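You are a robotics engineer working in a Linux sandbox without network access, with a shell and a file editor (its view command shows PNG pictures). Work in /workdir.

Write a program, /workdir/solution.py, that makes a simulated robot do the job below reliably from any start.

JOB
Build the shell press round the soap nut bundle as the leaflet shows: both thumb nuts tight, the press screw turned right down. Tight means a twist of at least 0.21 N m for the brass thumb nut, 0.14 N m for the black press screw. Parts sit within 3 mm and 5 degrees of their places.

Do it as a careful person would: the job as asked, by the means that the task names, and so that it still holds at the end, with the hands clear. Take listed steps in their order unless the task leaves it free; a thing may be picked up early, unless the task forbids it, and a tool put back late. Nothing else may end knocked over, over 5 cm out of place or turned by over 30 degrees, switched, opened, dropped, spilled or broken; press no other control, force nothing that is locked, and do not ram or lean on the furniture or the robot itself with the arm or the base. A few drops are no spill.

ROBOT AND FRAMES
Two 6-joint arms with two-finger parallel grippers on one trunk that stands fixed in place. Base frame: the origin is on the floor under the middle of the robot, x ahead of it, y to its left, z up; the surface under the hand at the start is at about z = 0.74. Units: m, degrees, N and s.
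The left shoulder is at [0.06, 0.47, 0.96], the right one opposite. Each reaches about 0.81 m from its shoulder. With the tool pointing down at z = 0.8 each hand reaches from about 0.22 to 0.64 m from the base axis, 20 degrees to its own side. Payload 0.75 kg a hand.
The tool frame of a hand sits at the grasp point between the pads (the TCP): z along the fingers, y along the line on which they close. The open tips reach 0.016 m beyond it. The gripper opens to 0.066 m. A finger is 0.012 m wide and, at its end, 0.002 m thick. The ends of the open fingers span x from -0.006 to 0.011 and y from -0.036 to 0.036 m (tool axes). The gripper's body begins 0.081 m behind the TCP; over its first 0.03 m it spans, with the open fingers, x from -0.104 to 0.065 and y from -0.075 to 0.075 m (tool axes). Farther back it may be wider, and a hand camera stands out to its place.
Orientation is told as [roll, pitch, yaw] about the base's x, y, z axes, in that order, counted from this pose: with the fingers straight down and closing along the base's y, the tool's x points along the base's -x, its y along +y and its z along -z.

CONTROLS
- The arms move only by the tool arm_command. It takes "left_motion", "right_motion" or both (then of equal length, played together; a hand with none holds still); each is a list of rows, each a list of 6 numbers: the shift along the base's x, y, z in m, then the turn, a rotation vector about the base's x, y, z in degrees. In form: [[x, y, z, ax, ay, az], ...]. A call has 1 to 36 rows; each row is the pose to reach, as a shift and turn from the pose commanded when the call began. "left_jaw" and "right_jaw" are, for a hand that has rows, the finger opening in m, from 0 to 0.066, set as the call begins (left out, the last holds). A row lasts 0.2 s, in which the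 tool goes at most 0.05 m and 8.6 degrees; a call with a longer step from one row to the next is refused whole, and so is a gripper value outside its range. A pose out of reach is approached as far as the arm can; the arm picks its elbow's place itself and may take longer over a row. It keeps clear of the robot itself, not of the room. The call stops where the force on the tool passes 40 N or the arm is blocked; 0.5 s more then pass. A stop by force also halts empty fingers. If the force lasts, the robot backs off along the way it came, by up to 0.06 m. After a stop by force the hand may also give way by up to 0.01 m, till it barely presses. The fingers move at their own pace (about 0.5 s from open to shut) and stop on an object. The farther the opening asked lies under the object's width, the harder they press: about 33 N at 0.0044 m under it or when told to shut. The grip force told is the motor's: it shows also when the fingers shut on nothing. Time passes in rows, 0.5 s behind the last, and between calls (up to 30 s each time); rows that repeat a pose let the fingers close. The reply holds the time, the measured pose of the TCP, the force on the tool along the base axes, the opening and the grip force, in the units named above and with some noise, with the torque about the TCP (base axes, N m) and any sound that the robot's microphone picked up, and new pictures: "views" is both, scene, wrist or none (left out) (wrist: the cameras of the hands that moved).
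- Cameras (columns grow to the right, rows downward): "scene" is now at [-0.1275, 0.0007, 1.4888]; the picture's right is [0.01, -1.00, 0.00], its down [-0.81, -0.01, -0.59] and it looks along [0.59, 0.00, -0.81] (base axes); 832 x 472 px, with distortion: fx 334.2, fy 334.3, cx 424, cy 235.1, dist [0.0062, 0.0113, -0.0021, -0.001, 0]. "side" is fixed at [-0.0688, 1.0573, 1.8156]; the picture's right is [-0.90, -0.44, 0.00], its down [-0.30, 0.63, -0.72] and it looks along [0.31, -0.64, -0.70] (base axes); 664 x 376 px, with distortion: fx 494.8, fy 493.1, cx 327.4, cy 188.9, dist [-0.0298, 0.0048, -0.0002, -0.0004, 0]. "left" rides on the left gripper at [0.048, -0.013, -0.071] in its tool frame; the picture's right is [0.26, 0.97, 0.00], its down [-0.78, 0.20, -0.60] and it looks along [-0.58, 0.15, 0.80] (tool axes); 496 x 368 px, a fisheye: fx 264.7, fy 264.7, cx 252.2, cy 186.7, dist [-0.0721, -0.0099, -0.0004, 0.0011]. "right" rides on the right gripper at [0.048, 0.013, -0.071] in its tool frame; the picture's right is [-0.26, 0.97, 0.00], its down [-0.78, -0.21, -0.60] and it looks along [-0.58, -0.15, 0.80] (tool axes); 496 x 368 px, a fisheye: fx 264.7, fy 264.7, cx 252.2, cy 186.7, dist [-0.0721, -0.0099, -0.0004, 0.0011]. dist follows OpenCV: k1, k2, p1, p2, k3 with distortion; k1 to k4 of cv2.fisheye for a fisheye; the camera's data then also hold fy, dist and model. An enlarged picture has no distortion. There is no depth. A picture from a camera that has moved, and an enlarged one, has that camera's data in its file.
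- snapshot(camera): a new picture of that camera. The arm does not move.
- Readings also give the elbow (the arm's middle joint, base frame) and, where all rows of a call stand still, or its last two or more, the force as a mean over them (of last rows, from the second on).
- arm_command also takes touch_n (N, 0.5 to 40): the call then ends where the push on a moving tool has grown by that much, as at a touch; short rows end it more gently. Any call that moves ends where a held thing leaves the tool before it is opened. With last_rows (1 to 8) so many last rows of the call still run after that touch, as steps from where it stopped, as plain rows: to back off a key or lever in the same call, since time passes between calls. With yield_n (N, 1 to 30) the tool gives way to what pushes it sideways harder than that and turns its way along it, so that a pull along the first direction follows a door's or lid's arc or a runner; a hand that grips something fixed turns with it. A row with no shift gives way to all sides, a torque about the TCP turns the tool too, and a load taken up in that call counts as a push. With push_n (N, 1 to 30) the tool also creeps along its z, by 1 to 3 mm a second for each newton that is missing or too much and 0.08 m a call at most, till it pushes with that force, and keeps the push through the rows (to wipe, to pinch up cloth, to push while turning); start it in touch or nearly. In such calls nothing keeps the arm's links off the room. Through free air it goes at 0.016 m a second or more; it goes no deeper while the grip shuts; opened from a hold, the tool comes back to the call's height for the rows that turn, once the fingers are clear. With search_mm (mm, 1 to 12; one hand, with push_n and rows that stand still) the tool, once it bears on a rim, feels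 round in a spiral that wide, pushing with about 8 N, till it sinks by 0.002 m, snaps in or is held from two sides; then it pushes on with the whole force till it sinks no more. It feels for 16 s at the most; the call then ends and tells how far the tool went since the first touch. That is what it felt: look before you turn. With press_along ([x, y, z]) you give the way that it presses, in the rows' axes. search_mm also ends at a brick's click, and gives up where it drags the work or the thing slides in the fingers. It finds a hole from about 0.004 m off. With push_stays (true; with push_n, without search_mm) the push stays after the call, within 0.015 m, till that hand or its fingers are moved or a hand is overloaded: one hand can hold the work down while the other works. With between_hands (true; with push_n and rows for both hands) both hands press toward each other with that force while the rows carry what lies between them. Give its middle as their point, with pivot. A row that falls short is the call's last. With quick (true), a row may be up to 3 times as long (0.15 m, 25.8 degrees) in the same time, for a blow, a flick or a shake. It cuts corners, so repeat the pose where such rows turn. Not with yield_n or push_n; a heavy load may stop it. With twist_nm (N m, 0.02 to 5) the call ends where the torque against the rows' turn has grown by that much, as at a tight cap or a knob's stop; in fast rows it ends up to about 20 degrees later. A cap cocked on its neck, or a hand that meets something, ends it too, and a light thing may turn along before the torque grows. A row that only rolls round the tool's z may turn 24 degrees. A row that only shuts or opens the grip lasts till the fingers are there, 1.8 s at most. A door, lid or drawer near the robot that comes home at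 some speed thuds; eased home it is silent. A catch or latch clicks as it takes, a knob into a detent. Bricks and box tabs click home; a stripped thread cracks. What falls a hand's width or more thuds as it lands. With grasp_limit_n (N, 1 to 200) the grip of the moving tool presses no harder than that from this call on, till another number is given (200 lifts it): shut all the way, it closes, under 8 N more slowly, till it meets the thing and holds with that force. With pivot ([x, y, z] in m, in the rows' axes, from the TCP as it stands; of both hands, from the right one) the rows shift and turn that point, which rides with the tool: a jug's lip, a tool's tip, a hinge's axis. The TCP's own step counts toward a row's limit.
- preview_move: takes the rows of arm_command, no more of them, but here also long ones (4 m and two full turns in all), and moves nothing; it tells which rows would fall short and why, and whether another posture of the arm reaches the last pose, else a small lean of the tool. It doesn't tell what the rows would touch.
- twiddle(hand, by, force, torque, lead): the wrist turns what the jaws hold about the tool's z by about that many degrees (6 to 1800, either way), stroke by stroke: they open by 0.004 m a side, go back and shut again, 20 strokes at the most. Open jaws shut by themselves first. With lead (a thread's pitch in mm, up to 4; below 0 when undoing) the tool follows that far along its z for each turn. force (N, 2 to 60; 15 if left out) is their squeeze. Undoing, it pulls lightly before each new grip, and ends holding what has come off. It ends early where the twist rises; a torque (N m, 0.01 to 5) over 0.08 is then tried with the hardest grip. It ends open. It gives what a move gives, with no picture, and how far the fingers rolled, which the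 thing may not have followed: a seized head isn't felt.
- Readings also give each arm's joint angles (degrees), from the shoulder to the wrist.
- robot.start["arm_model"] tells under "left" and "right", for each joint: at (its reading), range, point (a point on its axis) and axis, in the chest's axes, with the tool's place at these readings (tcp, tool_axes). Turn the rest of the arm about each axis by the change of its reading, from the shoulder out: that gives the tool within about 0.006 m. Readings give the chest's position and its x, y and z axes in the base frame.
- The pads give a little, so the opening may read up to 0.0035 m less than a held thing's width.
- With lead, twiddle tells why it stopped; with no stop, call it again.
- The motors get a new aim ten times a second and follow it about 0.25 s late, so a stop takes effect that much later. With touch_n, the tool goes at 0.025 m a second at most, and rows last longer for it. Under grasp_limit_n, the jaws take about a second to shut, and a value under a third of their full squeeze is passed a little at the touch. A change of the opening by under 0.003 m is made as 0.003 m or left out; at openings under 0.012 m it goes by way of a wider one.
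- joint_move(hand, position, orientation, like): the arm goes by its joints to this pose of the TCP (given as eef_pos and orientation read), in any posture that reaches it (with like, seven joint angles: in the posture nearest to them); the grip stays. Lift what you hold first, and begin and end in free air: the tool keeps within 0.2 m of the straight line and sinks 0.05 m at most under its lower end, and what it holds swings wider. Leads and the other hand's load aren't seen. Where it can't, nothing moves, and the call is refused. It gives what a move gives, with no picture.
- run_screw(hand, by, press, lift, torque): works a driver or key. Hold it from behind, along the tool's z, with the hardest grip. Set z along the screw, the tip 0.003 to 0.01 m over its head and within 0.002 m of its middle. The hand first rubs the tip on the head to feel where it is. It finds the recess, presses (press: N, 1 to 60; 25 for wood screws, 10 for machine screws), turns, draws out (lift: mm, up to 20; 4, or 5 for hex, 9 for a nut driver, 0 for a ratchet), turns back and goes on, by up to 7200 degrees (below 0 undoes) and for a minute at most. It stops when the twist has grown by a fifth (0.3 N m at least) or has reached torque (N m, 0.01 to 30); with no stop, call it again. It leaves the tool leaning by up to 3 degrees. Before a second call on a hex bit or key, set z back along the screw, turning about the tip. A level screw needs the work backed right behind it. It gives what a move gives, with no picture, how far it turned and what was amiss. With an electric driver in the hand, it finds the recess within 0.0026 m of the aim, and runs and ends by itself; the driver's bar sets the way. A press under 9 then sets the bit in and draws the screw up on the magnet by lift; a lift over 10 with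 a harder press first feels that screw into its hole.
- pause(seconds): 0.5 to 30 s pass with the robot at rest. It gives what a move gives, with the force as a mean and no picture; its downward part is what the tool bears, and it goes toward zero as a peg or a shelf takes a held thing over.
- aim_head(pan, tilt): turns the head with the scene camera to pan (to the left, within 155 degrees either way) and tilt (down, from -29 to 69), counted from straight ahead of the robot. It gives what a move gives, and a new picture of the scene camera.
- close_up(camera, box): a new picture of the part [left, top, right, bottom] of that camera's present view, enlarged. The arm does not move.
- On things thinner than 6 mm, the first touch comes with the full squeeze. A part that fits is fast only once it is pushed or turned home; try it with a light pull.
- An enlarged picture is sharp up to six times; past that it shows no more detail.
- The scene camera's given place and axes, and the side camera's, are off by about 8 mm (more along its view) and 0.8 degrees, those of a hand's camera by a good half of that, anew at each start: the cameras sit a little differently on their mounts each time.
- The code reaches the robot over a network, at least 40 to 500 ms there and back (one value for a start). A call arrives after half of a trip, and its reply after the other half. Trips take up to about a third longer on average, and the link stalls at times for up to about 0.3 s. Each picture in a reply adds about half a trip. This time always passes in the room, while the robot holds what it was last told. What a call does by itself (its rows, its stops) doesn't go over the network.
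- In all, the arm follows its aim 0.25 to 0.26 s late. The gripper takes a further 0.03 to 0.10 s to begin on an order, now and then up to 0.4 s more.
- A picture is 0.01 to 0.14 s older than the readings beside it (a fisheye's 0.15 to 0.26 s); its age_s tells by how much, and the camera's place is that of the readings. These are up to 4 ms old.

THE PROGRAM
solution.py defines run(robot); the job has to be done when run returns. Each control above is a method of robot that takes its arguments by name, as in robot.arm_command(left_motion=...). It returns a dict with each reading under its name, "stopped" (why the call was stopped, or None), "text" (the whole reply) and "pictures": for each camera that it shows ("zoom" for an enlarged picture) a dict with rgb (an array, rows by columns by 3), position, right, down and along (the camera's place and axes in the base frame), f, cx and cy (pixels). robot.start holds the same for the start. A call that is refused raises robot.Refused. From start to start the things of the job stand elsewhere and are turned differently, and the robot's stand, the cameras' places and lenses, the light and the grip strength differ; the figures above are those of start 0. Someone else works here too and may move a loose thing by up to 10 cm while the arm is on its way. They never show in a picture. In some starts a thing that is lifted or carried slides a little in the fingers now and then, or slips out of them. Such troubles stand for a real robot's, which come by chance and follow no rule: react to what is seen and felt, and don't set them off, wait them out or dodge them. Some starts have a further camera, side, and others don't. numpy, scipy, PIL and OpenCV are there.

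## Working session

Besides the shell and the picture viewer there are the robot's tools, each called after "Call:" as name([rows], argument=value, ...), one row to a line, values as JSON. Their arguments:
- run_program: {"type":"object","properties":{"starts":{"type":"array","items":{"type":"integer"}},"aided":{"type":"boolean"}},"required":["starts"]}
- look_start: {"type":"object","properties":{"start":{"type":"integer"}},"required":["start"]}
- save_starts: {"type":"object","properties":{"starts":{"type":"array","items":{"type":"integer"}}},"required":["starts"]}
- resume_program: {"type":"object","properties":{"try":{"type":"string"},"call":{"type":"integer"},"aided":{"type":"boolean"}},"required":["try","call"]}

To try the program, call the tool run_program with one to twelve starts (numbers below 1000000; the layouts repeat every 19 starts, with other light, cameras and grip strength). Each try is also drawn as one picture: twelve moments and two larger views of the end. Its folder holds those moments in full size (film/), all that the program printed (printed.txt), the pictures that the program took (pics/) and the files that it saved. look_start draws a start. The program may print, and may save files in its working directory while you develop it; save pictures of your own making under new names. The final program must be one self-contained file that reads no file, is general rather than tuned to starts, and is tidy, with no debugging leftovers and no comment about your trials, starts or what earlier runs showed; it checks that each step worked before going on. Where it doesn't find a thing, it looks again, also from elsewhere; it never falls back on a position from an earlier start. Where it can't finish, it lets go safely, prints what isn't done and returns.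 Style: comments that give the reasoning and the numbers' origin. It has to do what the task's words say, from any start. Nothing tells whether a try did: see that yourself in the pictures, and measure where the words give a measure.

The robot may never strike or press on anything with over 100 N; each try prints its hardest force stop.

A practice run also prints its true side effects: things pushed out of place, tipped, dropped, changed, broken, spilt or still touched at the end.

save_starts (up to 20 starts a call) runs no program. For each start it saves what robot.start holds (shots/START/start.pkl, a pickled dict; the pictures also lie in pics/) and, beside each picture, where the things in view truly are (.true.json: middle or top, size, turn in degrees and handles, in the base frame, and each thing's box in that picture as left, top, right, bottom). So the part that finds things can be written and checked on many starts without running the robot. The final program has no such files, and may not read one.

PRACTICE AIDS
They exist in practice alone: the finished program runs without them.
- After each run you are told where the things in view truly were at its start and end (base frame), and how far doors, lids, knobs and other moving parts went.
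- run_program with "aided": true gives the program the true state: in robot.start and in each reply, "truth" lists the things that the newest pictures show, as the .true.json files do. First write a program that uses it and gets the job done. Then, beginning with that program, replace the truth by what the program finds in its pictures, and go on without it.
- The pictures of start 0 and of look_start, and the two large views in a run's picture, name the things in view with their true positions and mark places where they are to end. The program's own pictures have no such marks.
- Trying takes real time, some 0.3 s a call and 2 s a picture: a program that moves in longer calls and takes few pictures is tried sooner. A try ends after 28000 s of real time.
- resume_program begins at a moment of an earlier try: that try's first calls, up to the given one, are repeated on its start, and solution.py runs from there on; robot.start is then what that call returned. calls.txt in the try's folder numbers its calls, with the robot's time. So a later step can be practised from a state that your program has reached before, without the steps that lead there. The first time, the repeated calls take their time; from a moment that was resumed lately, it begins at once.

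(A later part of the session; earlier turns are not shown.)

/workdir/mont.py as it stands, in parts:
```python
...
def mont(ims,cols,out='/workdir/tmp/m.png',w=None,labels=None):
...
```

```bash
cd /workdir && cat src/geom.py src/fit.py src/kin.py
```

```text
import functools
import itertools
import math

import cv2
import numpy as np
from scipy.ndimage import gaussian_filter1d
from scipy.spatial import ConvexHull
from scipy.spatial.transform import Rotation

MM = 0.001
DEG = math.pi / 180
UP = np.array([0.0, 0.0, 1.0])
DIRECTIONS = 12  # edge directions told apart


# ----------------------------------------------------------------------------
# Poses are 4x4 matrices; lengths are metres and angles radians unless marked.
# ----------------------------------------------------------------------------

def unit(v):
    v = np.asarray(v, float)
    return v / (np.linalg.norm(v, axis=-1, keepdims=True) + 1e-12)


def rot(vector):
    return Rotation.from_rotvec(np.asarray(vector, float)).as_matrix()


def rotvec(matrix):
    return Rotation.from_matrix(matrix[:3, :3]).as_rotvec()


def pose(position=(0, 0, 0), axes=None):
    T = np.eye(4)
    T[:3, 3] = position
    if axes is not None:
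        T[:3, :3] = axes
    return T


def inv(T):
    return pose(-T[:3, :3].T @ T[:3, 3], T[:3, :3].T)


def apply(T, points):
    return np.asarray(points, float) @ T[:3, :3].T + T[:3, 3]


def nudged(T, change):
    """T shifted by change[:3] and turned about its own origin by change[3:]."""
    return pose(T[:3, 3] + change[:3], rot(change[3:6]) @ T[:3, :3])


def difference(T, reference):
    """The change that nudges reference onto T."""
    return np.r_[T[:3, 3] - reference[:3, 3], rotvec(T[:3, :3] @ reference[:3, :3].T)]


def shifted(T, shift):
    return pose(T[:3, 3] + shift, T[:3, :3])


def swing(a, b):
    """The smallest rotation that takes direction a to direction b."""
    a, b = unit(a), unit(b)
    axis = np.cross(a, b)
    return rot(unit(axis) * math.atan2(np.linalg.norm(axis), a @ b))


def angle_between(a, b):
    return math.acos(np.clip(unit(a) @ unit(b), -1, 1))


def heading(v):
    return math.atan2(v[1], v[0])


def wrap(angle):
    return (angle + math.pi) % (2 * math.pi) - math.pi


# ----------------------------------------------------------------------------
# Shapes: the edges that a camera sees of a thing, and the solids that hide them.
# ----------------------------------------------------------------------------

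class Shape:
    """Built in millimetres, kept in metres."""

    STEP = 2.0  # mm between edge samples

    def __init__(self):
        self.edges = np.zeros((0, 13))  # point, tangent, both faces' normals, 1 if a crease
        self.cones = []                 # x, y, r0, z0, r1, z1: their outline depends on the eye
        self.tubes = []                 # x, y, inner r, outer r, z0, z1
        self.hulls = []                 # half-spaces of convex solids
        self.extent = np.zeros((0, 3))

    def _add(self, points, tangents, first, second, crease):
        columns = [np.broadcast_to(c, points.shape) for c in (points * MM, tangents, first, second)]
        self.edges = np.vstack([self.edges, np.c_[np.hstack(columns), np.full(len(points), crease)]])

    def lathe(self, profile, at=(0, 0), skip=(), smooth=False):
        """A turned surface; the (r, z) profile runs with the material on its left."""
        profile = np.array(profile, float)
        along = unit(np.diff(profile, axis=0))
        normals = np.c_[along[:, 1], -along[:, 0]]
        for i in range(1, len(profile) - 1):
            if i in skip:
                continue
            r, z = profile[i]
            a = np.linspace(0, 2 * math.pi, max(24, int(2 * math.pi * r / self.STEP)), endpoint=False)
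            out = np.c_[np.cos(a), np.sin(a), 0 * a]
            faces = [out * n[0] + UP * n[1] for n in normals[i - 1:i + 1]]
            self._add(out * r + [*at, z], np.cross(UP, out), *faces, not smooth)
        for (r0, z0), (r1, z1) in zip(profile, profile[1:]):
            if z1 - z0 > 1.5:
                self.cones.append(np.array([*at, r0, z0, r1, z1]) * MM)
        return self

    def tube(self, inner, outer, z0, z1, at=(0, 0)):
        self.tubes.append(np.array([*at, inner, outer, z0, z1]) * MM)
        corners = [[at[0] + x, at[1] + y, z] for x in (-outer, outer) for y in (-outer, outer) for z in (z0, z1)]
        self.extent = np.vstack([self.extent, np.array(corners) * MM])
        return self

    def hull(self, points):
        points = np.array(points, float) * MM
        self.hulls.append(np.unique(ConvexHull(points).equations.round(7), axis=0))
        self.extent = np.vstack([self.extent, points])
        return self

    def line(self, a, b, first, second, step=None, crease=True):
        a, b = np.array(a, float), np.array(b, float)
        n = max(2, int(np.linalg.norm(b - a) / (step or self.STEP)))
        self._add(a + np.outer((np.arange(n) + 0.5) / n, b - a), unit(b - a), unit(first), unit(second), crease)
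        return self

    def box(self, low, high, radius=0.0, step=None):
        """A block; rounded edges only show where they are its outline, at one of three facets."""
        bounds = np.array([low, high], float)
        axes = np.eye(3)
        facets = np.linspace(0, math.pi / 2, 4 if radius else 2)
        for k, s, t in itertools.product(range(3), (0, 1), (0, 1)):
            i, j = (k + 1) % 3, (k + 2) % 3
            u, v = axes[i] * (2 * s - 1), axes[j] * (2 * t - 1)
            middle = axes[i] * bounds[s, i] + axes[j] * bounds[t, j] - radius * (u + v)
            normals = [u * math.cos(a) + v * math.sin(a) for a in facets]
            for first, second in zip(normals, normals[1:]):
                at = middle + radius * unit(first + second)
                self.line(at + axes[k] * (low[k] + radius), at + axes[k] * (high[k] - radius),
                          first, second, step, crease=not radius)
        return self.block(bounds[0] + 0.3 * radius, bounds[1] - 0.3 * radius)

    def block(self, low, high):
        return self.hull(list(itertools.product(*zip(low, high))))

    def outline(self, eye):
        """Points, tangents and facing flags of all edges as seen from eye."""
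        e = self.edges
        towards = eye - e[:, :3]
        first = np.einsum('ij,ij->i', towards, e[:, 6:9]) > 0
        second = np.einsum('ij,ij->i', towards, e[:, 9:12]) > 0
        points, tangents = [e[:, :3]], [e[:, 3:6]]
        facing = [np.where(e[:, 12] > 0, first | second, first ^ second)]
        for x, y, r0, z0, r1, z1 in self.cones:
            flat = eye[:2] - (x, y)
            cosine = (r0 + (r1 - r0) * (eye[2] - z0) / (z1 - z0)) / (np.linalg.norm(flat) + 1e-9)
            n = max(1, round((z1 - z0) / MM / self.STEP))
            for side in (-1, 1):
                a = heading(flat) + side * math.acos(np.clip(cosine, -1, 1))
                low = np.array([x + r0 * math.cos(a), y + r0 * math.sin(a), z0])
                high = np.array([x + r1 * math.cos(a), y + r1 * math.sin(a), z1])
                points.append(low + np.outer((np.arange(n) + 0.5) / n, high - low))
                tangents.append(np.tile(unit(high - low), (n, 1)))
                facing.append(np.full(n, abs(cosine) < 1))
        return np.vstack(points), np.vstack(tangents), np.concatenate(facing)

    def hides(self, points, eye, grow):
        """Which of the points this shape, grown by so much, hides from eye."""
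        ray = eye - points
        ray[np.abs(ray) < 1e-9] = 1e-9
        hidden = np.zeros(len(points), bool)
        for planes in self.hulls:
            slope = ray @ planes[:, :3].T + 1e-12
            t = (grow - planes[:, 3] - points @ planes[:, :3].T) / slope
            enter = np.where(slope < 0, t, 0).max(axis=1)
            leave = np.where(slope > 0, t, 1).min(axis=1)
            hidden |= np.maximum(enter, 0) < np.minimum(leave, 1)
        for x, y, inner, outer, z0, z1 in self.tubes:
            ta, tb = (z0 - grow - points[:, 2]) / ray[:, 2], (z1 + grow - points[:, 2]) / ray[:, 2]
            flat = points[:, :2] - (x, y)
            speed = (ray[:, :2] ** 2).sum(axis=1)
            middle = -(flat * ray[:, :2]).sum(axis=1) / speed
            miss = (flat ** 2).sum(axis=1) - middle ** 2 * speed
            half = np.sqrt(np.maximum((outer + grow) ** 2 - miss, 0) / speed)
            enter = np.maximum(np.maximum(np.minimum(ta, tb), middle - half), 0)
            leave = np.minimum(np.minimum(np.maximum(ta, tb), middle + half), 1)
            bore = np.sqrt(np.maximum((inner - grow) ** 2 - miss, 0) / speed) if inner > max(grow, 0) else 0
            hidden |= (enter < leave) & ((enter < middle - bore) | (leave > middle + bore))
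        return hidden


# ----------------------------------------------------------------------------
# Pictures
# ----------------------------------------------------------------------------

class Picture:
    def __init__(self, data):
        self.rgb = np.asarray(data['rgb'])
        axes = np.array([data['right'], data['down'], data['along']], float).T
        self.told = pose(data['position'], Rotation.from_matrix(axes).as_matrix())
        self.focal = np.array([data['f'], data.get('fy', data['f'])], float)
        self.centre = np.array([data['cx'], data['cy']]) - 0.5  # told from the first pixel's corner
        self.model, self.dist = data.get('model'), data.get('dist')
        self.size = np.array(self.rgb.shape[1::-1])
        # The square root evens out the contrast of edges in light and in shade.
        self.tone = cv2.GaussianBlur(np.sqrt(self.rgb.astype(np.float32) * 255 + 400), (0, 0), 0.6)

    def project(self, points):
        """Pixels of points given in the camera's axes."""
        flat = points[..., :2] / np.maximum(points[..., 2:], 1e-4)
        r2 = (flat ** 2).sum(axis=-1, keepdims=True)
        if self.model == 'fisheye':
            r = np.sqrt(r2) + 1e-9
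            a = np.arctan(r)
            flat = flat / r * a * (1 + sum(k * a ** (2 * i + 2) for i, k in enumerate(self.dist)))
        elif self.model:
            k1, k2, p1, p2, k3 = self.dist
            tangential = np.array([p2, p1])
            flat = flat * (1 + r2 * (k1 + r2 * (k2 + r2 * k3)) + 2 * (flat @ tangential)[..., None]) + r2 * tangential
        return flat * self.focal + self.centre

    def shows(self, points, margin=3):
        pixels = self.project(points)
        ahead = unit(points)[..., 2] > 0.52  # the fisheye's image circle ends 60 degrees off its axis
        return ahead & (pixels > margin).all(axis=-1) & (pixels < self.size - 1 - margin).all(axis=-1)

    def sample(self, pixels, image=None):
        grid = np.ascontiguousarray(pixels, np.float32)
        return cv2.remap(self.tone if image is None else image, grid, None, cv2.INTER_LINEAR,
                         borderMode=cv2.BORDER_REPLICATE)

    def edge_distance(self):
        """For each of 12 edge directions, every pixel's distance to such an edge; and the grain."""
        smooth = cv2.GaussianBlur(self.tone, (0, 0), 0.7)
        gx, gy = (cv2.Sobel(smooth, cv2.CV_32F, *order) / 8 for order in ((1, 0), (0, 1)))
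        xx, yy, xy = (gx * gx).sum(axis=2), (gy * gy).sum(axis=2), (gx * gy).sum(axis=2)
        direction = 0.5 * np.arctan2(2 * xy, xx - yy)
        strength = np.sqrt(0.5 * (xx + yy + np.hypot(xx - yy, 2 * xy)))
        grain = max(float(np.percentile(strength[strength > 0.02], 35)), 0.25)
        dx, dy = ((30 * strength * f(direction)).astype(np.int16) for f in (np.cos, np.sin))
        edges = cv2.Canny(dx, dy, 30 * 2.5 * grain, 30 * 4.5 * grain, L2gradient=True) > 0
        layers = []
        for k in range(DIRECTIONS):
            alike = np.abs(np.cos(direction - k * math.pi / DIRECTIONS)) > math.cos(16 * DEG)
            layers.append(cv2.distanceTransform((~(edges & alike)).astype(np.uint8), cv2.DIST_L2, 5))
        return np.array(layers), grain

    def edge_credit(self, tolerance):
        """Near 1 on an edge of the right direction, less what clutter would earn there by chance."""
        credit = np.exp(-0.5 * np.minimum(self.edge_distance[0] / tolerance, 6) ** 2)
        window = (int(10 * tolerance + 20),) * 2
        return np.array([layer - 0.7 * cv2.blur(layer, window) for layer in credit], np.float32)

    def look_up(self, credit, pixels, layer):
        x = np.clip(pixels[..., 0] + 0.5, 0, self.size[0] - 1).astype(np.int32)
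        y = np.clip(pixels[..., 1] + 0.5, 0, self.size[1] - 1).astype(np.int32)
        return credit[layer, y, x]

    def edges_across(self, pixels, normals, reach, keep=5):
        """The strongest edges on a short line across each predicted edge: offsets and weights."""
        steps = np.arange(-reach - 2, reach + 2.1, 0.5)
        line = pixels[:, None] + steps[:, None] * normals[:, None]
        tangents = (normals @ [[0, 1], [-1, 0]])[:, None]
        lanes = [self.sample(line + k * tangents) for k in (-2, -1, 0, 1, 2)]
        across = np.linalg.norm(gaussian_filter1d(sum(lanes) / 5, 1.2, axis=1, order=1), axis=2) * 2
        along = np.linalg.norm(lanes[3] + lanes[4] - lanes[0] - lanes[1], axis=2) / 6
        low, mid, high = across[:, :-2], across[:, 1:-1], across[:, 2:]
        offsets = steps[1:-1] + 0.25 * (low - high) / np.minimum(low + high - 2 * mid, -1e-6)
        contrast = np.maximum(mid - 1.2 * self.edge_distance[1], 0)
        weights = contrast / (contrast + 1.5) * np.exp(-6 * (along[:, 1:-1] / (mid + 1e-6)) ** 2)
        weights *= (mid > low) & (mid >= high) & (np.abs(steps[1:-1]) <= reach)
        best = np.argsort(-weights, axis=1)[:, :keep]
        return np.take_along_axis(offsets, best, 1), np.take_along_axis(weights, best, 1)


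# ----------------------------------------------------------------------------
# Fitting shapes to pictures
# ----------------------------------------------------------------------------

class Body:
    """Something with a pose, counted from the body that carries it, if any."""

    def __init__(self, name, shape=None, place=None, parent=None):
        self.name, self.shape, self.parent = name, shape, parent
        self.local = np.eye(4) if place is None else place

    @property
    def pose(self):
        return self.local if self.parent is None else self.parent.pose @ self.local

    @pose.setter
    def pose(self, T):
        self.local = T if self.parent is None else inv(self.parent.pose) @ T

    @property
    def position(self):
        return self.pose[:3, 3]

    @property
    def axis(self):
        return self.pose[:3, 2]

    def hang_on(self, parent):
        T = self.pose
        self.parent = parent
        self.pose = T

    def rides_on(self, other):
        return self is other or (self.parent is not None and self.parent.rides_on(other))


def freedom(shift=0.0, turn=0.0, axes=np.eye(3), about=None):
    """Columns of one-sigma changes of a pose: shift in mm and turn in degrees along the axes.

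    about is the offset from the body's origin of the point that it would turn about.
    """
    shifts = axes * np.broadcast_to(shift, 3) * MM
    turns = axes * np.broadcast_to(turn, 3) * DEG
    lever = np.zeros((3, 3)) if about is None else np.cross(about, turns.T).T
    columns = np.block([[shifts, lever], [np.zeros((3, 3)), turns]])
    return columns[:, np.abs(columns).sum(axis=0) > 0]


class Traces:
    """The visible edge samples of one body in one picture, and how they move with the unknowns."""

    def __init__(self, picture, camera, body, scenery, free, spacing):
        self.picture, self.body = picture, body
        T, C = body.pose, camera.pose
        eye = C[:3, 3]
        points, tangents, facing = body.shape.outline(apply(inv(T), eye))
        index = np.flatnonzero(facing)
        world = apply(T, points[index])
        shown = picture.shows(apply(inv(C), world))
        index, world = index[shown], world[shown]
        for other in scenery:
            if len(index) and other.shape is not None and may_hide(other, world, eye):
                # Look from just in front of the edge, so that what it rests on does not hide it.
                back, front = inv(other.pose), world + 2.5 * MM * unit(eye - world)
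                grow = -0.25 * MM if other is body else 0.5 * MM
                seen = ~other.shape.hides(apply(back, front), apply(back, eye), grow)
                index, world = index[seen], world[seen]
        inside = apply(inv(C), world)
        pixels = picture.project(inside)
        slopes = np.stack([(picture.project(inside + d * 1e-5) - pixels) / 1e-5 for d in C[:3, :3]], axis=2)
        along = np.einsum('nij,nj->ni', slopes, tangents[index] @ T[:3, :3].T)
        # Thin the samples out to about one in so many pixels of edge.
        keep = np.diff(np.floor(np.cumsum(np.minimum(np.linalg.norm(along, axis=1) * Shape.STEP * MM / spacing, 1))),
                       prepend=0) > 0
        self.index, self.world, self.pixels, slopes = index[keep], world[keep], pixels[keep], slopes[keep]
        self.normals = unit(along[keep] @ [[0, 1], [-1, 0]])
        self.scale = picture.focal[0] / np.linalg.norm(inside[keep], axis=1)  # pixels a metre
        self.layer = np.round(np.arctan2(*self.normals.T[::-1]) * DIRECTIONS / math.pi).astype(int) % DIRECTIONS
        blocks = [np.zeros((len(slopes), 2, 0))]
        for mover, basis in free.items():
            sign = int(body.rides_on(mover)) - int(camera.rides_on(mover))
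            turning = np.cross((self.world - mover.position)[:, None], slopes)
            blocks.append(sign * np.concatenate([slopes, turning], axis=2) @ basis)
        self.motion = np.concatenate(blocks, axis=2)
        self.across = np.einsum('ni,nik->nk', self.normals, self.motion)


def may_hide(body, points, eye):
    corners = apply(body.pose, body.shape.extent)
    if not len(corners):
        return False
    middle = corners.mean(axis=0)
    aside = np.linalg.norm(np.cross(unit(points - eye), middle - eye), axis=1)
    return aside.min() < np.linalg.norm(corners - middle, axis=1).max() + 2 * MM


class Fit:
    """Moves the free bodies so that the targets' edges lie on edges in the pictures.

    views are (picture, camera) pairs, and free tells how far each body may be off (see freedom).
    The unknowns count in those sigmas, so their prior is a unit Gaussian.
    """

    def __init__(self, views, targets, free, scenery):
        self.views, self.targets, self.free, self.scenery = views, targets, free, scenery
        self.count = sum(basis.shape[1] for basis in free.values())
        self.state = np.zeros(self.count)
        self.covariance = np.eye(self.count)
        self.random = np.random.default_rng(0)
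        self.start = {body: body.local for body in free}
        self.start_world = {body: body.pose for body in free}

    def set(self, state):
        self.state, first = state, 0
        for body, basis in self.free.items():
            change = basis @ state[first:first + basis.shape[1]]
            first += basis.shape[1]
            T = self.start_world[body]
            body.local = self.start[body] @ inv(T) @ nudged(T, change)

    def undo(self):
        self.set(np.zeros(self.count))

    def traces(self, spacing):
        found = [Traces(picture, camera, body, self.scenery, self.free, spacing)
                 for picture, camera in self.views for body in self.targets]
        return [t for t in found if len(t.index) > 2]

    def search(self, samples=2500):
        """Finds the right basin by trying many poses against blurred edges, the best ones ever finer."""
        for rounds in ((1.0, 0.4), (0.15,)):
            traces = self.traces(8)
            if not traces:
                break
            sway = np.median(np.concatenate([np.linalg.norm(t.motion, axis=(1, 2)) for t in traces]))
            pool = self.state[None]
            for width in rounds:
                tolerance = max(1.3, 0.17 * sway * width)
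                credits = {picture: picture.edge_credit(tolerance) for picture in {t.picture for t in traces}}
                for shrink in (1.0, 0.4):
                    noise = self.random.standard_normal((samples, self.count)) * width * shrink
                    pool = np.vstack([pool, pool[np.arange(samples) % len(pool)] + noise])
                    score = -0.5 * (pool ** 2).sum(axis=1)
                    change = (pool - self.state).astype(np.float32)
                    for t in traces:
                        moved = (change @ t.motion.reshape(-1, self.count).T.astype(np.float32))
                        pixels = t.pixels.astype(np.float32) + moved.reshape(len(pool), -1, 2)
                        score += t.picture.look_up(credits[t.picture], pixels, t.layer).sum(axis=1)
                    pool = pool[np.argsort(-score)[:25]]
            self.set(pool[0])
        self.covariance = np.eye(self.count) * 0.2 ** 2
        return self

    def refine(self, rounds=3):
        """Least squares on the edges found across the predicted ones, from many starts at first."""
        for number in range(rounds):
            traces = self.traces(4)
            if not traces:
                break
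            offsets, weights = [], []
            for t in traces:
                sway = np.sqrt(np.einsum('nk,kl,nl->n', t.across, self.covariance, t.across))
                found = t.picture.edges_across(t.pixels, t.normals, int(np.clip(2.5 * sway.max() + 3, 4, 24)))
                offsets.append(found[0])
                weights.append(found[1])
            offsets, weights = np.vstack(offsets), np.vstack(weights)
            J = np.vstack([t.across for t in traces])
            # An edge is good to half a pixel, and the shapes to about 0.15 mm.
            floor = np.hypot(0.5, 0.15 * MM * np.concatenate([t.scale for t in traces]))
            sway = np.sqrt(np.einsum('nk,kl,nl->n', J, self.covariance, J))
            starts = self.random.multivariate_normal(np.zeros(self.count), self.covariance, 1 if number else 24)
            starts[0] = 0
            for blur in (0.5, 0.35, 0.25, 0.17, 0.1, 0.05, 0, 0, 0):
                width = np.hypot(floor, blur * sway)
                misses = offsets - (starts @ J.T)[..., None]
                shares = weights * np.exp(-0.5 * np.minimum((misses / width[:, None]) ** 2, 60))
                total = shares.sum(axis=2) + 0.08
                # Neighbouring samples err alike, so about six of them count as one.
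                pull = (shares * misses).sum(axis=2) / total / (6 * width ** 2)
                stiffness = (1 - 0.08 / total) / (6 * width ** 2)
                information = (J.T * stiffness[:, None]) @ J + np.eye(self.count)
                gradient = pull @ J - self.state - starts
                starts = starts + np.linalg.solve(information, gradient[..., None])[..., 0]
            best = np.argmax(np.log(total).sum(axis=1) / 6 - 0.5 * ((self.state + starts) ** 2).sum(axis=1))
            self.set(self.state + starts[best])
            self.posterior = np.linalg.inv(information[best])
            self.covariance = 4 * self.posterior
        return self

    def support(self, body=None):
        """The share of the visible edge samples that lie on an edge, and how many there are."""
        hits = [np.zeros(0)]
        for t in self.traces(4):
            if body is None or t.body is body:
                offsets, weights = t.picture.edges_across(t.pixels, t.normals, 5)
                near = np.abs(offsets) < np.hypot(0.9, 0.3 * MM * t.scale)[:, None]
                hits.append(np.minimum((weights * near).max(axis=1) / 0.4, 1))
        hits = np.concatenate(hits)
        return (float(hits.mean()) if len(hits) else 0.0), len(hits)


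# ----------------------------------------------------------------------------
# The arms
# ----------------------------------------------------------------------------

DOWN = np.diag([-1.0, 1.0, -1.0])  # the tool's axes at orientation [0, 0, 0]


def tool_axes(azimuth, lean=0.0, roll=0.0):
    """Fingers leaning out of the vertical towards azimuth, then rolled about their own axis."""
    return rot(UP * azimuth) @ rot([0, -lean, 0]) @ rot(UP * roll) @ DOWN


class Linkage:
    """Shoulder yaw and pitch, elbow, and a three-axis wrist, sized from the robot's arm model."""

    def __init__(self, model, chest):
        points = np.array(model['point']) + chest
        self.shoulder, elbow, wrist = points[1], points[3], points[5]
        self.upper = np.linalg.norm(elbow - self.shoulder)
        self.fore = np.linalg.norm(wrist - elbow)
        self.hand = np.linalg.norm(np.array(model['tcp']) + chest - wrist)

    def wrist(self, T):
        return T[:3, 3] - self.hand * T[:3, 2]

    def stretch(self, T):
        """How far the wrist is from the shoulder, as a share of the straight arm."""
        return np.linalg.norm(self.wrist(T) - self.shoulder) / (self.upper + self.fore)

    def posture(self, T):
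        """The elbow's place, and the six joint axes with a point on each."""
        wrist = self.wrist(T)
        span = wrist - self.shoulder
        length = min(np.linalg.norm(span), 0.998 * (self.upper + self.fore))
        side = unit(np.cross(UP, span))
        rise = math.acos(np.clip((self.upper ** 2 + length ** 2 - self.fore ** 2) / (2 * self.upper * length), -1, 1))
        elbow = self.shoulder + self.upper * rot(-side * rise) @ unit(span)
        forearm = unit(wrist - elbow)
        pitch = unit(np.cross(forearm, T[:3, 2]) + 0.02 * side)
        if pitch @ side < 0:
            pitch = -pitch
        axes = np.array([UP, side, side, forearm, pitch, T[:3, 2]])
        return elbow, axes, np.array([self.shoulder, self.shoulder, elbow, wrist, wrist, wrist])

    def jacobian(self, T):
        _, axes, points = self.posture(T)
        return np.c_[np.cross(axes, T[:3, 3] - points), axes].T

    def joint_change(self, T, change):
        """The joint angles that make this small change of the tool; damped where the wrist is straight."""
        J = self.jacobian(T)
        weights = np.repeat([1.0, self.hand], 3)
        J = J * weights[:, None]
        return np.linalg.solve(J.T @ J + 0.004 ** 2 * np.eye(6), J.T @ (change * weights))

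    def wrist_angles(self, T):
        """Forearm roll, wrist pitch and tool roll."""
        _, (_, side, _, forearm, pitch, along), _ = self.posture(T)

        def turn(a, b, axis):
            return math.atan2(np.cross(a, b) @ axis, a @ b)
        return turn(side, pitch, forearm), turn(forearm, along, pitch), turn(pitch, T[:3, 1], along)
```

```bash
cd /workdir && cat exp/base.py exp/shapes0.py exp/ba.py exp/e3.py devlib.py mont.py tmp/t3.py tmp/t4.py
```

```text
import numpy as np, pickle, time, os
from scipy.spatial.transform import Rotation as Rot
R0 = np.diag([-1., 1., -1.])
def rv(v): return Rot.from_rotvec(np.radians(v)).as_matrix()
def vr(R): return np.degrees(Rot.from_matrix(R).as_rotvec())
def rpy(o): return Rot.from_euler('xyz', o, degrees=True).as_matrix() @ R0
SH = {'left': np.array([.06,.47,.96]), 'right': np.array([.06,-.47,.96])}
def tool(az, lean=0., roll=0.):
    return rv([0,0,az]) @ rv([0,-lean,0]) @ rv([0,0,roll]) @ R0
def azim(h,p): 
    d=np.array(p)-SH[h]; return np.degrees(np.arctan2(d[1],d[0]))
class Dev:
    def __init__(s, robot):
        s.r=robot; s.last=robot.start; s.log=[]; s.n=0
    def call(s, name, tag='', **k):
        t=time.time()
        r=getattr(s.r,name)(**k); s.n+=1
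        if 'left_eef_pos' in r: s.last=r
        s.log.append(dict(n=s.n,name=name,tag=tag,args=k,reply=r,real=time.time()-t))
        return r
    def pose(s,h):
        return np.array(s.last[h+'_eef_pos']), rpy(s.last[h+'_orientation'])
    def step(s,h,d,w=(0,0,0),speed=1.,hold=0,tag='',**k):
        d=np.array(d,float); w=np.array(w,float)
        n=int(max(1,np.ceil(np.linalg.norm(d)/(.045*speed)),np.ceil(np.linalg.norm(w)/(8*speed))))
        rows=[list(np.r_[d,w]*(i+1)/n) for i in range(n)]
        rows+= [rows[-1]]*hold
        return s.call('arm_command',tag=tag,**{h+'_motion':[[float(x) for x in r] for r in rows]},**k)
    def go(s,h,p,R=None,it=1,**k):
        for i in range(it):
            p0,Rm=s.pose(h)
            r=s.step(h,np.array(p)-p0,vr(R@Rm.T) if R is not None else (0,0,0),**k)
        return r
    def show(s,h,msg=''):
        l=s.last
        print(s.n,msg,'t',l['t'],l[h+'_eef_pos'],l[h+'_orientation'],'F',l[h+'_ft_force'],'T',l[h+'_wrist_torque'],'o',l[h+'_opening'],l[h+'_grip_force'],'q',l[h+'_joint angles'],l['stopped'] or '')
    def save(s):
        pickle.dump(dict(start=s.r.start,log=s.log),open('log.pkl','wb'))
def zoom_at(D,cam,pic,P,half,tag=''):
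    d=np.array(P)-pic['position']; c=np.array([d@pic['right'],d@pic['down'],d@pic['along']])
    r=np.hypot(c[0],c[1]); a=np.arctan2(r,c[2])
    k=a*(1-0.0721*a*a) if pic.get('model')=='fisheye' else np.tan(a)
    u=pic['cx']+pic['f']*k*c[0]/r; v=pic['cy']+pic['f']*k*c[1]/r
    h=half*pic['f']/np.linalg.norm(d)
    H,W=pic['rgb'].shape[:2]
    box=[int(max(0,u-h)),int(max(0,v-h)),int(min(W,u+h)),int(min(H,v+h))]
    return D.call('close_up',camera=cam,box=box,tag=tag)
P0=dict(f_l=88,f_w=52,f_h=12,f_rad=2,f_ri=30.5,f_ro=33.5,f_rh=17,f_px=66,f_pr=7,f_ph=130,f_sr=4,f_top=150,f_sc=1,
 c_ro=29.5,c_ri=26.5,c_h=44,
 s_ro=29.5,s_rc=26.5,s_ri=25,s_zc=14.5,s_zf=9,s_zs=5,s_rs=25.5,s_h=16,
 b_ro=24,b_ri=22,b_h=48,
 u_r0=14,u_r1=18,u_z1=5,u_r2=20,u_z2=13,u_r3=19,u_z3=21,u_r4=14,u_z4=27.5,u_r5=7,u_h=30,u_wo=6.5,u_wi=4.5,u_wz=30,
 r_r=21,r_h=7,r_sr=8.5,r_top=30,r_c=1,
 g_l=82,g_w=15,g_h=12,g_px=66,g_hr=4.5,g_bo=10,g_bi=7.5,g_bh=13.5,
 n_r=14,n_h=14,n_z=5,n_rb=8,n_ri=4.3,
 k_r=23,k_lobe=2.3,k_h=50,k_z=38,k_sr=5.8,k_c=1.2,
 d_l=300,d_w=145,d_h=8,d_rad=2,
 t_x=160,t_x2=240,t_y=-85,t_l=15,t_w=4,t_h=18,h_x=200,h_y=80,h_ro=10,h_ri=6.5,h_h=30)
def shapes(p):
    class N: pass
    q=N(); q.__dict__.update(p); S={}
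    s=Shape().box((-q.f_l,-q.f_w,0),(q.f_l,q.f_w,q.f_h),q.f_rad)
    s.lathe([(q.f_ro+5,q.f_h),(q.f_ro,q.f_h),(q.f_ro,q.f_rh),(q.f_ri,q.f_rh),(q.f_ri,q.f_h),(0,q.f_h)]).tube(q.f_ri,q.f_ro,q.f_h,q.f_rh)
    for x in (-q.f_px,q.f_px):
        s.lathe([(q.f_pr+5,q.f_h),(q.f_pr,q.f_h),(q.f_pr,q.f_ph),(q.f_sr,q.f_ph),(q.f_sr,q.f_top-q.f_sc),(q.f_sr-q.f_sc,q.f_top),(0,q.f_top)],at=(x,0),skip=(3,)).tube(0,q.f_pr,q.f_h,q.f_ph,(x,0)).tube(0,q.f_sr,q.f_ph,q.f_top-1,(x,0))
    S['frame']=s
    S['cup']=Shape().lathe([(0,0),(q.c_ro,0),(q.c_ro,q.c_h),(q.c_ri,q.c_h),(q.c_ri,3)]).tube(q.c_ri,q.c_ro,0,q.c_h).tube(0,q.c_ro,0,3)
    S['sieve']=Shape().lathe([(0,0),(q.s_rs,0),(q.s_rs,q.s_zs),(q.s_ro,q.s_zs),(q.s_ro,q.s_h),(q.s_rc,q.s_h),(q.s_ri,q.s_zc),(q.s_ri,q.s_zf),(0,q.s_zf)],skip=(2,)).tube(q.s_rc,q.s_ro,q.s_zs,q.s_h).tube(q.s_ri,q.s_ro,q.s_zs,q.s_zc).tube(0,q.s_rs,0,q.s_zf)
    S['basket']=Shape().lathe([(q.b_ri,5),(q.b_ri,0),(q.b_ro,0),(q.b_ro,q.b_h),(q.b_ri,q.b_h),(q.b_ri,5)],skip=(1,)).tube(q.b_ri,q.b_ro,0,q.b_h)
    pr=[(0,0),(q.u_r0,0),(q.u_r1,q.u_z1),(q.u_r2,q.u_z2),(q.u_r3,q.u_z3),(q.u_r4,q.u_z4),(q.u_r5,q.u_h),(0,q.u_h)]
    S['bundle']=Shape().lathe(pr,smooth=True).lathe([(9,q.u_wz),(q.u_wo,q.u_wz),(q.u_wi,q.u_wz),(0,q.u_wz)]).hull([[r*math.cos(a),r*math.sin(a),z] for r,z in pr for a in np.arange(12)*math.pi/6])
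    S['ram']=Shape().lathe([(0,0),(q.r_r,0),(q.r_r,q.r_h),(q.r_sr,q.r_h),(q.r_sr,q.r_top-q.r_c),(q.r_sr-q.r_c,q.r_top),(0,q.r_top)]).tube(0,q.r_r,0,q.r_h).tube(0,q.r_sr,0,q.r_top-1)
    s=Shape().box((-q.g_l,-q.g_w,0),(q.g_l,q.g_w,q.g_h))
    for x in (-q.g_px,q.g_px): s.lathe([(q.g_hr+3,q.g_h),(q.g_hr,q.g_h),(q.g_hr,0)],at=(x,0))
    s.lathe([(q.g_bo,q.g_h),(q.g_bo,q.g_bh),(q.g_bi,q.g_bh),(q.g_bi,0)])
    S['bridge']=s
    S['nut']=Shape().lathe([(0,0),(q.n_rb,0),(q.n_rb,q.n_z),(q.n_r,q.n_z),(q.n_r,q.n_h),(q.n_ri,q.n_h),(q.n_ri,0)],skip=(2,)).tube(0,q.n_r,q.n_z,q.n_h).tube(0,q.n_rb,0,q.n_z)
    s=Shape().lathe([(0,0),(q.k_sr,0),(q.k_sr,q.k_z)]).tube(0,q.k_sr,0,q.k_z)
    a=np.arange(72)*math.pi/36
    out=np.c_[np.cos(a),np.sin(a),0*a]; r=q.k_r-q.k_lobe+q.k_lobe*np.cos(6*a)
    tan=unit(np.cross(UP,out)*r[:,None]-out*(6*q.k_lobe*np.sin(6*a))[:,None]); nor=np.cross(tan,UP)
    s._add(out*r[:,None]+UP*q.k_z,tan,nor,-UP,True)
    s._add(out*r[:,None]+UP*(q.k_h-q.k_c),tan,nor,unit(nor+UP),False)
    s._add(out*(r[:,None]-q.k_c)+UP*q.k_h,tan,unit(nor+UP),UP,True)
    s.tube(0,q.k_r-2*q.k_lobe,q.k_z,q.k_h-1)
    for o in out[::12]: s.tube(0,6,q.k_z,q.k_h-1,o[:2]*(q.k_r-6))
    S['screw']=s
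    s=Shape().box((-q.d_l,-q.d_w,0),(q.d_l,q.d_w,q.d_h),q.d_rad,step=4)
    for x in (q.t_x,q.t_x2): s.box((x-q.t_w,q.t_y-q.t_l,q.d_h),(x+q.t_w,q.t_y+q.t_l,q.t_h))
    s.lathe([(q.h_ro+3,q.d_h),(q.h_ro,q.d_h),(q.h_ro,q.h_h),(q.h_ri,q.h_h),(q.h_ri,9)],at=(q.h_x,q.h_y)).tube(q.h_ri,q.h_ro,q.d_h,q.h_h,(q.h_x,q.h_y))
    S['board']=s
    return S
def rough_finger(side):
    return Shape().hull([[x,side*y,z] for x,y,z in [(-8,-1,18),(10,-1,18),(-8,4,18),(10,4,18),(-26,-1,-60),(28,-1,-60),(-26,32,-45),(28,32,-45),(-26,32,-80),(28,32,-80),(-26,-1,-80),(28,-1,-80)]])
def bundle(views,B,free,P,keys,make,iters=6,reach=4,occl=None,sig=1.0,verbose=True,center=None):
    """views: (pic,cam,extra occluders); free: body->basis; dims keys with prior sig mm round P."""
    P=dict(P); base=dict(center or P)
    nb=sum(b.shape[1] for b in free.values()); n=nb+len(keys)
    F=Fit([],B,free,B); 
    for it in range(iters):
        S=make(P)
        for b in B: b.shape=S[b.name]
        dS=[make({**P,k:P[k]+1e-4}) for k in keys]
        H=np.eye(n); g=-np.r_[F.state,[(P[k]-base[k])/sig for k in keys]]; res=[]
        for pic,cam,extra in views:
            sub={b:v for b,v in free.items() if b in B or cam.rides_on(b)}
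            cols=[];o=0
            for b,v in free.items():
                if b in sub: cols+=list(range(o,o+v.shape[1]))
                o+=v.shape[1]
            cols=np.array(cols+list(range(nb,n)),int)
            for b in (B if occl is None else [x for x in B if occl(x,cam)]):
                t=Traces(pic,cam,b,(B if occl is None else [x for x in B if occl(x,cam)])+extra,sub,3)
                if len(t.index)<3: continue
                eye=apply(inv(b.pose),cam.position); Jd=np.zeros((len(t.index),len(keys)))
                p0=b.shape.outline(eye)[0]
                for j,k in enumerate(keys):
                    p1=dS[j][b.name].outline(eye)[0]
                    if p1.shape!=p0.shape or np.abs(p1-p0).max()==0: continue
                    u=pic.project(apply(inv(cam.pose)@b.pose,p1[t.index]))
                    Jd[:,j]=((u-t.pixels)*t.normals).sum(1)/1e-4*sig
                J=np.c_[t.across,Jd]
                s=np.hypot(0.6,(0.12+reach*0.15*max(0,1-it/(iters-2)))*MM*t.scale)
                o,w=pic.edges_across(t.pixels,t.normals,int(min(20,3*s.max()+2)))
                sh=w*np.exp(-.5*(o/s[:,None])**2); tot=sh.sum(1)+.08
                W=(1-.08/tot)/(6*s**2); pull=(sh*o).sum(1)/tot/(6*s**2)
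                H[np.ix_(cols,cols)]+=(J.T*W)@J; g[cols]+=pull@J
                res.append(1-.08/tot)
        d=np.linalg.solve(H,g)*1.3
        F.set(F.state+d[:nb])
        for j,k in enumerate(keys): P[k]+=d[nb+j]*sig
    C=np.sqrt(np.diag(np.linalg.inv(H)))[nb:]*sig
    S=make(P)
    for b in B: b.shape=S[b.name]
    if verbose: print('inl',np.concatenate(res).mean().round(3),' '.join(f'{k}={P[k]:.2f}'+('?' if c>.15 else '') for k,c in zip(keys,C)))
    return P
def run(robot):
    D=Dev(robot)
    K={h:Linkage(robot.start['arm_model'][h],np.array([0,0,.96])) for h in SH}
    def M(h): return pose(*D.pose(h))
    def dq(h,A,B): return K[h].joint_change(A,difference(B,A))/DEG
    np.set_printoptions(precision=2,suppress=True,linewidth=170)
    D.go('right',[0.25,-0.5,1.05],tool(0)); D.go('left',[0.25,0.5,1.05],tool(0))
    sp=D.call('aim_head',pan=0,tilt=50)['pictures']['scene']
    D.call('pause',seconds=.5)
    for y in (0.25,0.1,-0.05,-0.22): zoom_at(D,'scene',sp,[0.53,y,0.78],0.12,'map')
    for h,sg in (('right',-1),('left',1)):
        for P,lean in (([.30,.3*sg,.95],0),([.30,0.02*sg,.82],0),([.30,0.0,.93],0),([.55,.2*sg,.9],25)):
            D.go(h,[*D.pose(h)[0][:2],0.97]); D.go(h,[*P[:2],0.97],tool(azim(h,P),lean)); D.go(h,P,tool(azim(h,P),lean),hold=2)
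            pat=np.array([1,-1,1,1,1,1])*2*DEG
            res=[]
            for s in (1,-1,1,-1):
                A=M(h); c=K[h].jacobian(A)@(pat*s)
                D.step(h,c[:3],c[3:]/DEG,hold=3)
                res.append((pat*s/DEG-dq(h,A,M(h)))*np.sign(pat*s)/2)
            print(h,P,'half play',res[1],res[2],res[3])
        # fingers against the table
        D.go(h,[*D.pose(h)[0][:2],0.97]); D.go(h,[.30,.42*sg,.9],tool(0,-10))
        for j in (0.066,0.045,0.025,0.008):
            D.step(h,[0,0,0],hold=4,**{h+'_jaw':j})
            D.call('close_up',camera=h,box=[120,70,390,290] ,tag='finger')
        D.call('snapshot',camera=h,tag='finger')
        P=[.42,.16*sg,.95]
        D.go(h,[.3,.42*sg,.97],**{h+'_jaw':.066}); D.go(h,P,tool(azim(h,P),0,-105),it=2)
        for i in range(7):
            R=D.pose(h)[1]
            D.step(h,[0,0,0],-R[:,2]*30,hold=4); D.call('snapshot',camera=h,tag='roll')
        D.go(h,P,tool(azim(h,P)),it=2)
        for d in ([3,0,0],[3,0,0],[-3,0,0],[-3,0,0],[-3,0,0],[0,3,0],[0,3,0],[0,-3,0],[0,-3,0],[0,-3,0],[0,0,8],[0,0,8],[0,0,-8],[0,0,-8],[0,0,-8]):
            D.step(h,np.array(d)*MM,hold=3); D.call('snapshot',camera=h,tag='small')
        D.go(h,[0.25,0.5*sg,1.05],tool(0))
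    D.save()
import sys,pickle,json,glob,numpy as np,cv2
sys.path.insert(0,'/workdir')
from mont import mont
np.set_printoptions(precision=2,suppress=True,linewidth=170)
def loadpic(f):
    f=f.replace('.png','').replace('.json','')
    d=json.load(open(f+'.json')); d['rgb']=cv2.imread(f+'.png')[...,::-1].copy(); return d
def src(*names):
    g={}
    for n in names: exec(compile(open('/workdir/'+n).read(),n,'exec'),g)
    return {k:v for k,v in g.items() if not k.startswith('__')}
SHORT={'red press frame':'frame','drip cup':'cup','black sieve plate':'sieve','press basket':'basket','brown soap nut bundle':'bundle','wooden ram':'ram','red press bridge':'bridge','brass thumb nut':'nut','black press screw':'screw','teal parts board':'board'}
def draw(pic,traces,k=1,crop=None):
    im=np.ascontiguousarray(pic.rgb[...,::-1])
    im=cv2.resize(im,None,fx=k,fy=k,interpolation=cv2.INTER_CUBIC)
    for t in traces:
        if t.picture is not pic: continue
        o,w=pic.edges_across(t.pixels,t.normals,5)
        near=np.abs(o)<np.hypot(0.9,0.3e-3*t.scale)[:,None]
        ok=(w*near).max(1)>0.2
        for p,g in zip(t.pixels,ok):
            cv2.circle(im,(int(((p[0]+.5)*k-.5)*16),int(((p[1]+.5)*k-.5)*16)),14,(0,255,0) if g else (255,0,255),-1,cv2.LINE_AA,4)
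    if crop: im=im[crop[1]*k:crop[3]*k,crop[0]*k:crop[2]*k]
    return im
import sys,cv2,numpy as np,glob
def mont(ims,cols,out='/workdir/tmp/m.png',w=None,labels=None):
    ims=[cv2.imread(i) if isinstance(i,str) else i for i in ims]
    if w: ims=[cv2.resize(i,(w,int(i.shape[0]*w/i.shape[1])),interpolation=cv2.INTER_AREA if w<i.shape[1] else cv2.INTER_CUBIC) for i in ims]
    H=max(i.shape[0] for i in ims); W=max(i.shape[1] for i in ims)
    rows=(len(ims)+cols-1)//cols
    M=np.zeros((rows*H,cols*W,3),np.uint8)
    for k,i in enumerate(ims):
        y,x=k//cols*H,k%cols*W
        M[y:y+i.shape[0],x:x+i.shape[1]]=i
        if labels: cv2.putText(M,str(labels[k]),(x+3,y+14),0,.5,(0,255,255),1)
    cv2.imwrite(out,M)
if __name__=='__main__':
    fs=sys.argv[3:]
    mont(fs,int(sys.argv[1]),w=int(sys.argv[2]) or None,labels=[f.split('/')[-1][:-4] for f in fs])
import sys; sys.path.insert(0,'/workdir')
from devlib import *
globals().update(src('src/geom.py','src/fit.py','exp/shapes0.py','exp/ba.py'))
S=shapes(P0)
L=pickle.load(open('/workdir/runs/004_start9/log.pkl','rb'))
B=[]
for t in json.load(open('/workdir/shots/9/pics/000_scene.true.json'))['things']:
    n=SHORT.get(t['name'])
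    if not n: continue
    c=np.array(t['centre']); c[2]-=t['size'][2]/2
    B.append(Body(n,S[n],pose(c,rot([0,0,t['yaw']*DEG]))))
pics=[Picture(l['reply']['pictures']['zoom']) for l in L['log'] if l['tag']=='map']
cam=Body('cam',place=pics[0].told)
views=[(p,cam) for p in pics]
F=Fit(views,B,{cam:freedom(8,.8)},B).search().refine()
scr=[b for b in B if b.name=='screw']
print(Fit(views,scr,{scr[0]:freedom((.5,.5,0),(0,0,20))},B).search().refine().support(),heading(scr[0].pose[:,0])/DEG)
V=[(p,cam,[]) for p in pics]
free={cam:freedom(3,.3)}
R0=np.diag([-1.,1,-1]); hands=[]
for l in L['log'][:133]:
    r=l['reply']
    if l['name']=='snapshot':
        h=l['args']['camera']
        p=Picture(r['pictures'][h])
        Tr=pose(last[h+'_eef_pos'],Rotation.from_euler('xyz',last[h+'_orientation'],degrees=True).as_matrix()@R0)
        hand=Body('hand',place=Tr); c=Body('c',place=inv(Tr)@p.told,parent=hand)
        fg=[Body('f',rough_finger(s),pose([0,s*.033,0]),hand) for s in(-1,1)]
        F=Fit([(p,c)],B,{hand:freedom(6,3)},B+fg).search().refine()
        V.append((p,c,fg)); free[hand]=freedom(2,.5); hands.append((hand,Tr,h,last[h+'_joint angles']))
    elif l['name']=='close_up' and l['tag']!='map': V.append((Picture(r['pictures']['zoom']),c,fg))
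    elif 'left_eef_pos' in r: last=r
for b in B: free[b]=freedom((.4,.4,0),(0,0,.4 if b.name in('frame','board','bridge') else 3*(b.name=='screw')))
fixed={'f_top','c_h','s_h','b_h','u_h','r_top','n_h','k_h','d_h','f_rad','d_rad'}
P=bundle(V,B,free,P0,[k for k in P0 if k not in fixed],shapes,iters=9,reach=5)
for hand,Tr,h,q in hands:
    d=difference(hand.pose,Tr)/np.repeat([MM,DEG],3); print(h,q,Tr[:3,:3].T@d[:3],Tr[:3,:3].T@d[3:])
pickle.dump((P,[(b.name,b.pose) for b in B],[(v[1].pose) for v in V]),open('/workdir/tmp/ba9.pkl','wb'))
ims=[]
Z=[v for v in V[4:] if v[0].model is None]
for i in (2,5,8,11,12,17,19,20,21,22):
    p,c,fg=Z[i]; ims.append(draw(p,Fit([(p,c)],B,{},B+fg).traces(5))[40:456,60:436])
mont(ims,5)
import sys; sys.path.insert(0,'/workdir')
from devlib import *
globals().update(src('src/geom.py'))
def cmp(a,z):
    A=Picture(a); Z=Picture(z)
    H,W=Z.rgb.shape[:2]
    u,v=np.meshgrid(np.arange(W),np.arange(H))
    d=np.stack([(u-Z.centre[0])/Z.focal[0],(v-Z.centre[1])/Z.focal[1],0*u+1.],-1)
    w=A.sample(A.project(d),A.rgb)
    k=Z.focal[0]/A.focal[0]
    g1=cv2.cvtColor(w,cv2.COLOR_RGB2GRAY).astype(np.float32); g2=cv2.GaussianBlur(cv2.cvtColor(Z.rgb,cv2.COLOR_RGB2GRAY).astype(np.float32),(0,0),k*.7)
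    M=np.eye(2,3,dtype=np.float32)
    try: cc,M=cv2.findTransformECC(g2,g1,M,cv2.MOTION_AFFINE,(3,100,1e-6),None,5)
    except Exception as e: return None
    c=np.array([W/2,H/2,1]); sh=M@c-c[:2]
    return A.project(d[H//2,W//2]).round(),round(k,1),sh/k,(np.diag(M)-1)*100,round(cc,3),difference(Z.told,A.told)/np.repeat([MM,DEG],3),a['age_s']
for run in ('003_start0','004_start9'):
    L=pickle.load(open(f'/workdir/runs/{run}/log.pkl','rb'))
    for l in L['log']:
        if l['name'] in('snapshot','aim_head'): last=l['reply']['pictures']
        if l['name']=='close_up' and l['args']['camera'] in last and l['tag']!='grip': print(l['n'],l['args']['camera'],*(cmp(last[l['args']['camera']],l['reply']['pictures']['zoom']) or []))
```

View /workdir/start0/pics/000_scene.png

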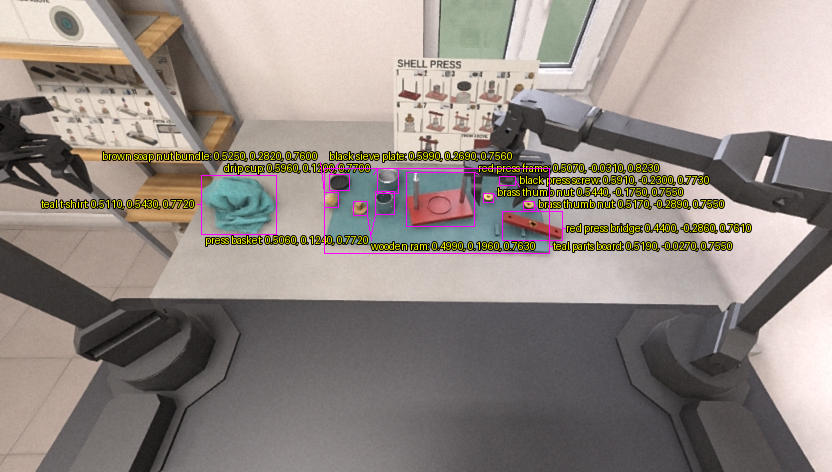

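```bash
cd /workdir && cat > tmp/t5.py <<'E'
import sys; sys.path.insert(0,'/workdir')
from devlib import *
ims=[];lab=[]
for s in (9,28,47):
    L=pickle.load(open(f'/workdir/runs/005_start{s}/log.pkl','rb'))
    f=[l for l in L['log'] if l['tag']=='finger']
    for i in (0,2,5,8):
        l=f[i]; p=list(l['reply']['pictures'].values())[0]
        ims.append(p['rgb'][...,::-1]); lab.append(f"{s} {l['args']['camera']}")
    print(s,[ (k,v) for k,v in p.items() if k!='rgb'])
mont(ims,4,w=400,labels=lab)
E
python3 tmp/t5.py; cat runs/005_start9/printed.txt | head -20
```

```text
9 [('position', array([0.27, 0.41, 1.  ])), ('right', array([-0.26,  0.97,  0.04])), ('down', array([0.85, 0.21, 0.48])), ('along', array([ 0.45,  0.16, -0.88])), ('f', 388.6), ('cx', 241.1), ('cy', 262.5), ('age_s', 0.205)]
28 [('position', array([0.26, 0.41, 1.  ])), ('right', array([-0.25,  0.97,  0.04])), ('down', array([0.85, 0.2 , 0.48])), ('along', array([ 0.46,  0.16, -0.88])), ('f', 388.6), ('cx', 241.1), ('cy', 262.5), ('age_s', 0.19)]
47 [('position', array([0.26, 0.41, 1.  ])), ('right', array([-0.26,  0.96,  0.04])), ('down', array([0.85, 0.21, 0.48])), ('along', array([ 0.45,  0.16, -0.88])), ('f', 388.6), ('cx', 241.1), ('cy', 262.5), ('age_s', 0.211)]
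right [0.3, -0.3, 0.95] half play [0.06 0.36 0.28 0.3  0.33 0.05] [0.07 0.35 0.32 0.13 0.3  0.14] [-0.04  0.41  0.32  0.19  0.35 -0.01]
right [0.3, -0.02, 0.82] half play [-0.06  0.74  0.22  0.13  0.43  0.2 ] [-0.16  0.79  0.32  0.27  0.34  0.1 ] [-0.08  0.63  0.06  0.13  0.53  0.13]
right [0.3, 0.0, 0.93] half play [-0.03  0.77  0.46  0.07  0.17  0.18] [-0.03  0.82  0.41  0.09  0.26  0.14] [-0.12  0.86  0.43  0.31  0.23  0.02]
right [0.55, -0.2, 0.9] half play [-0.09  0.94  0.58  0.13 -0.29 -0.06] [-0.15  0.8   0.4   0.15 -0.22 -0.04] [-0.15  0.81  0.4   0.14  0.21  0.08]
left [0.3, 0.3, 0.95] half play [0.17 0.34 0.39 0.19 0.15 0.19] [0.32 0.38 0.4  0.01 0.2  0.44] [0.29 0.43 0.37 0.14 0.26 0.28]
left [0.3, 0.02, 0.82] half play [-0.05  0.74  0.33  0.17  0.23 -0.01] [-0.1   0.78  0.41  0.26 -0.02  0.06] [-0.11  0.75  0.32  0.17  0.19  0.07]
left [0.3, 0.0, 0.93] half play [-0.04  0.96  0.66  0.11 -0.1   0.15] [-0.14  0.86  0.56  0.3  -0.09 -0.04] [-0.15  0.71  0.32  0.31  0.3  -0.01]
left [0.55, 0.2, 0.9] half play [-0.14  0.82  0.51  0.49  0.18 -0.02] [-0.08  0.74  0.39  0.44  0.22 -0.05] [-0.03  0.86  0.63  0.24  0.05 -0.02]
```

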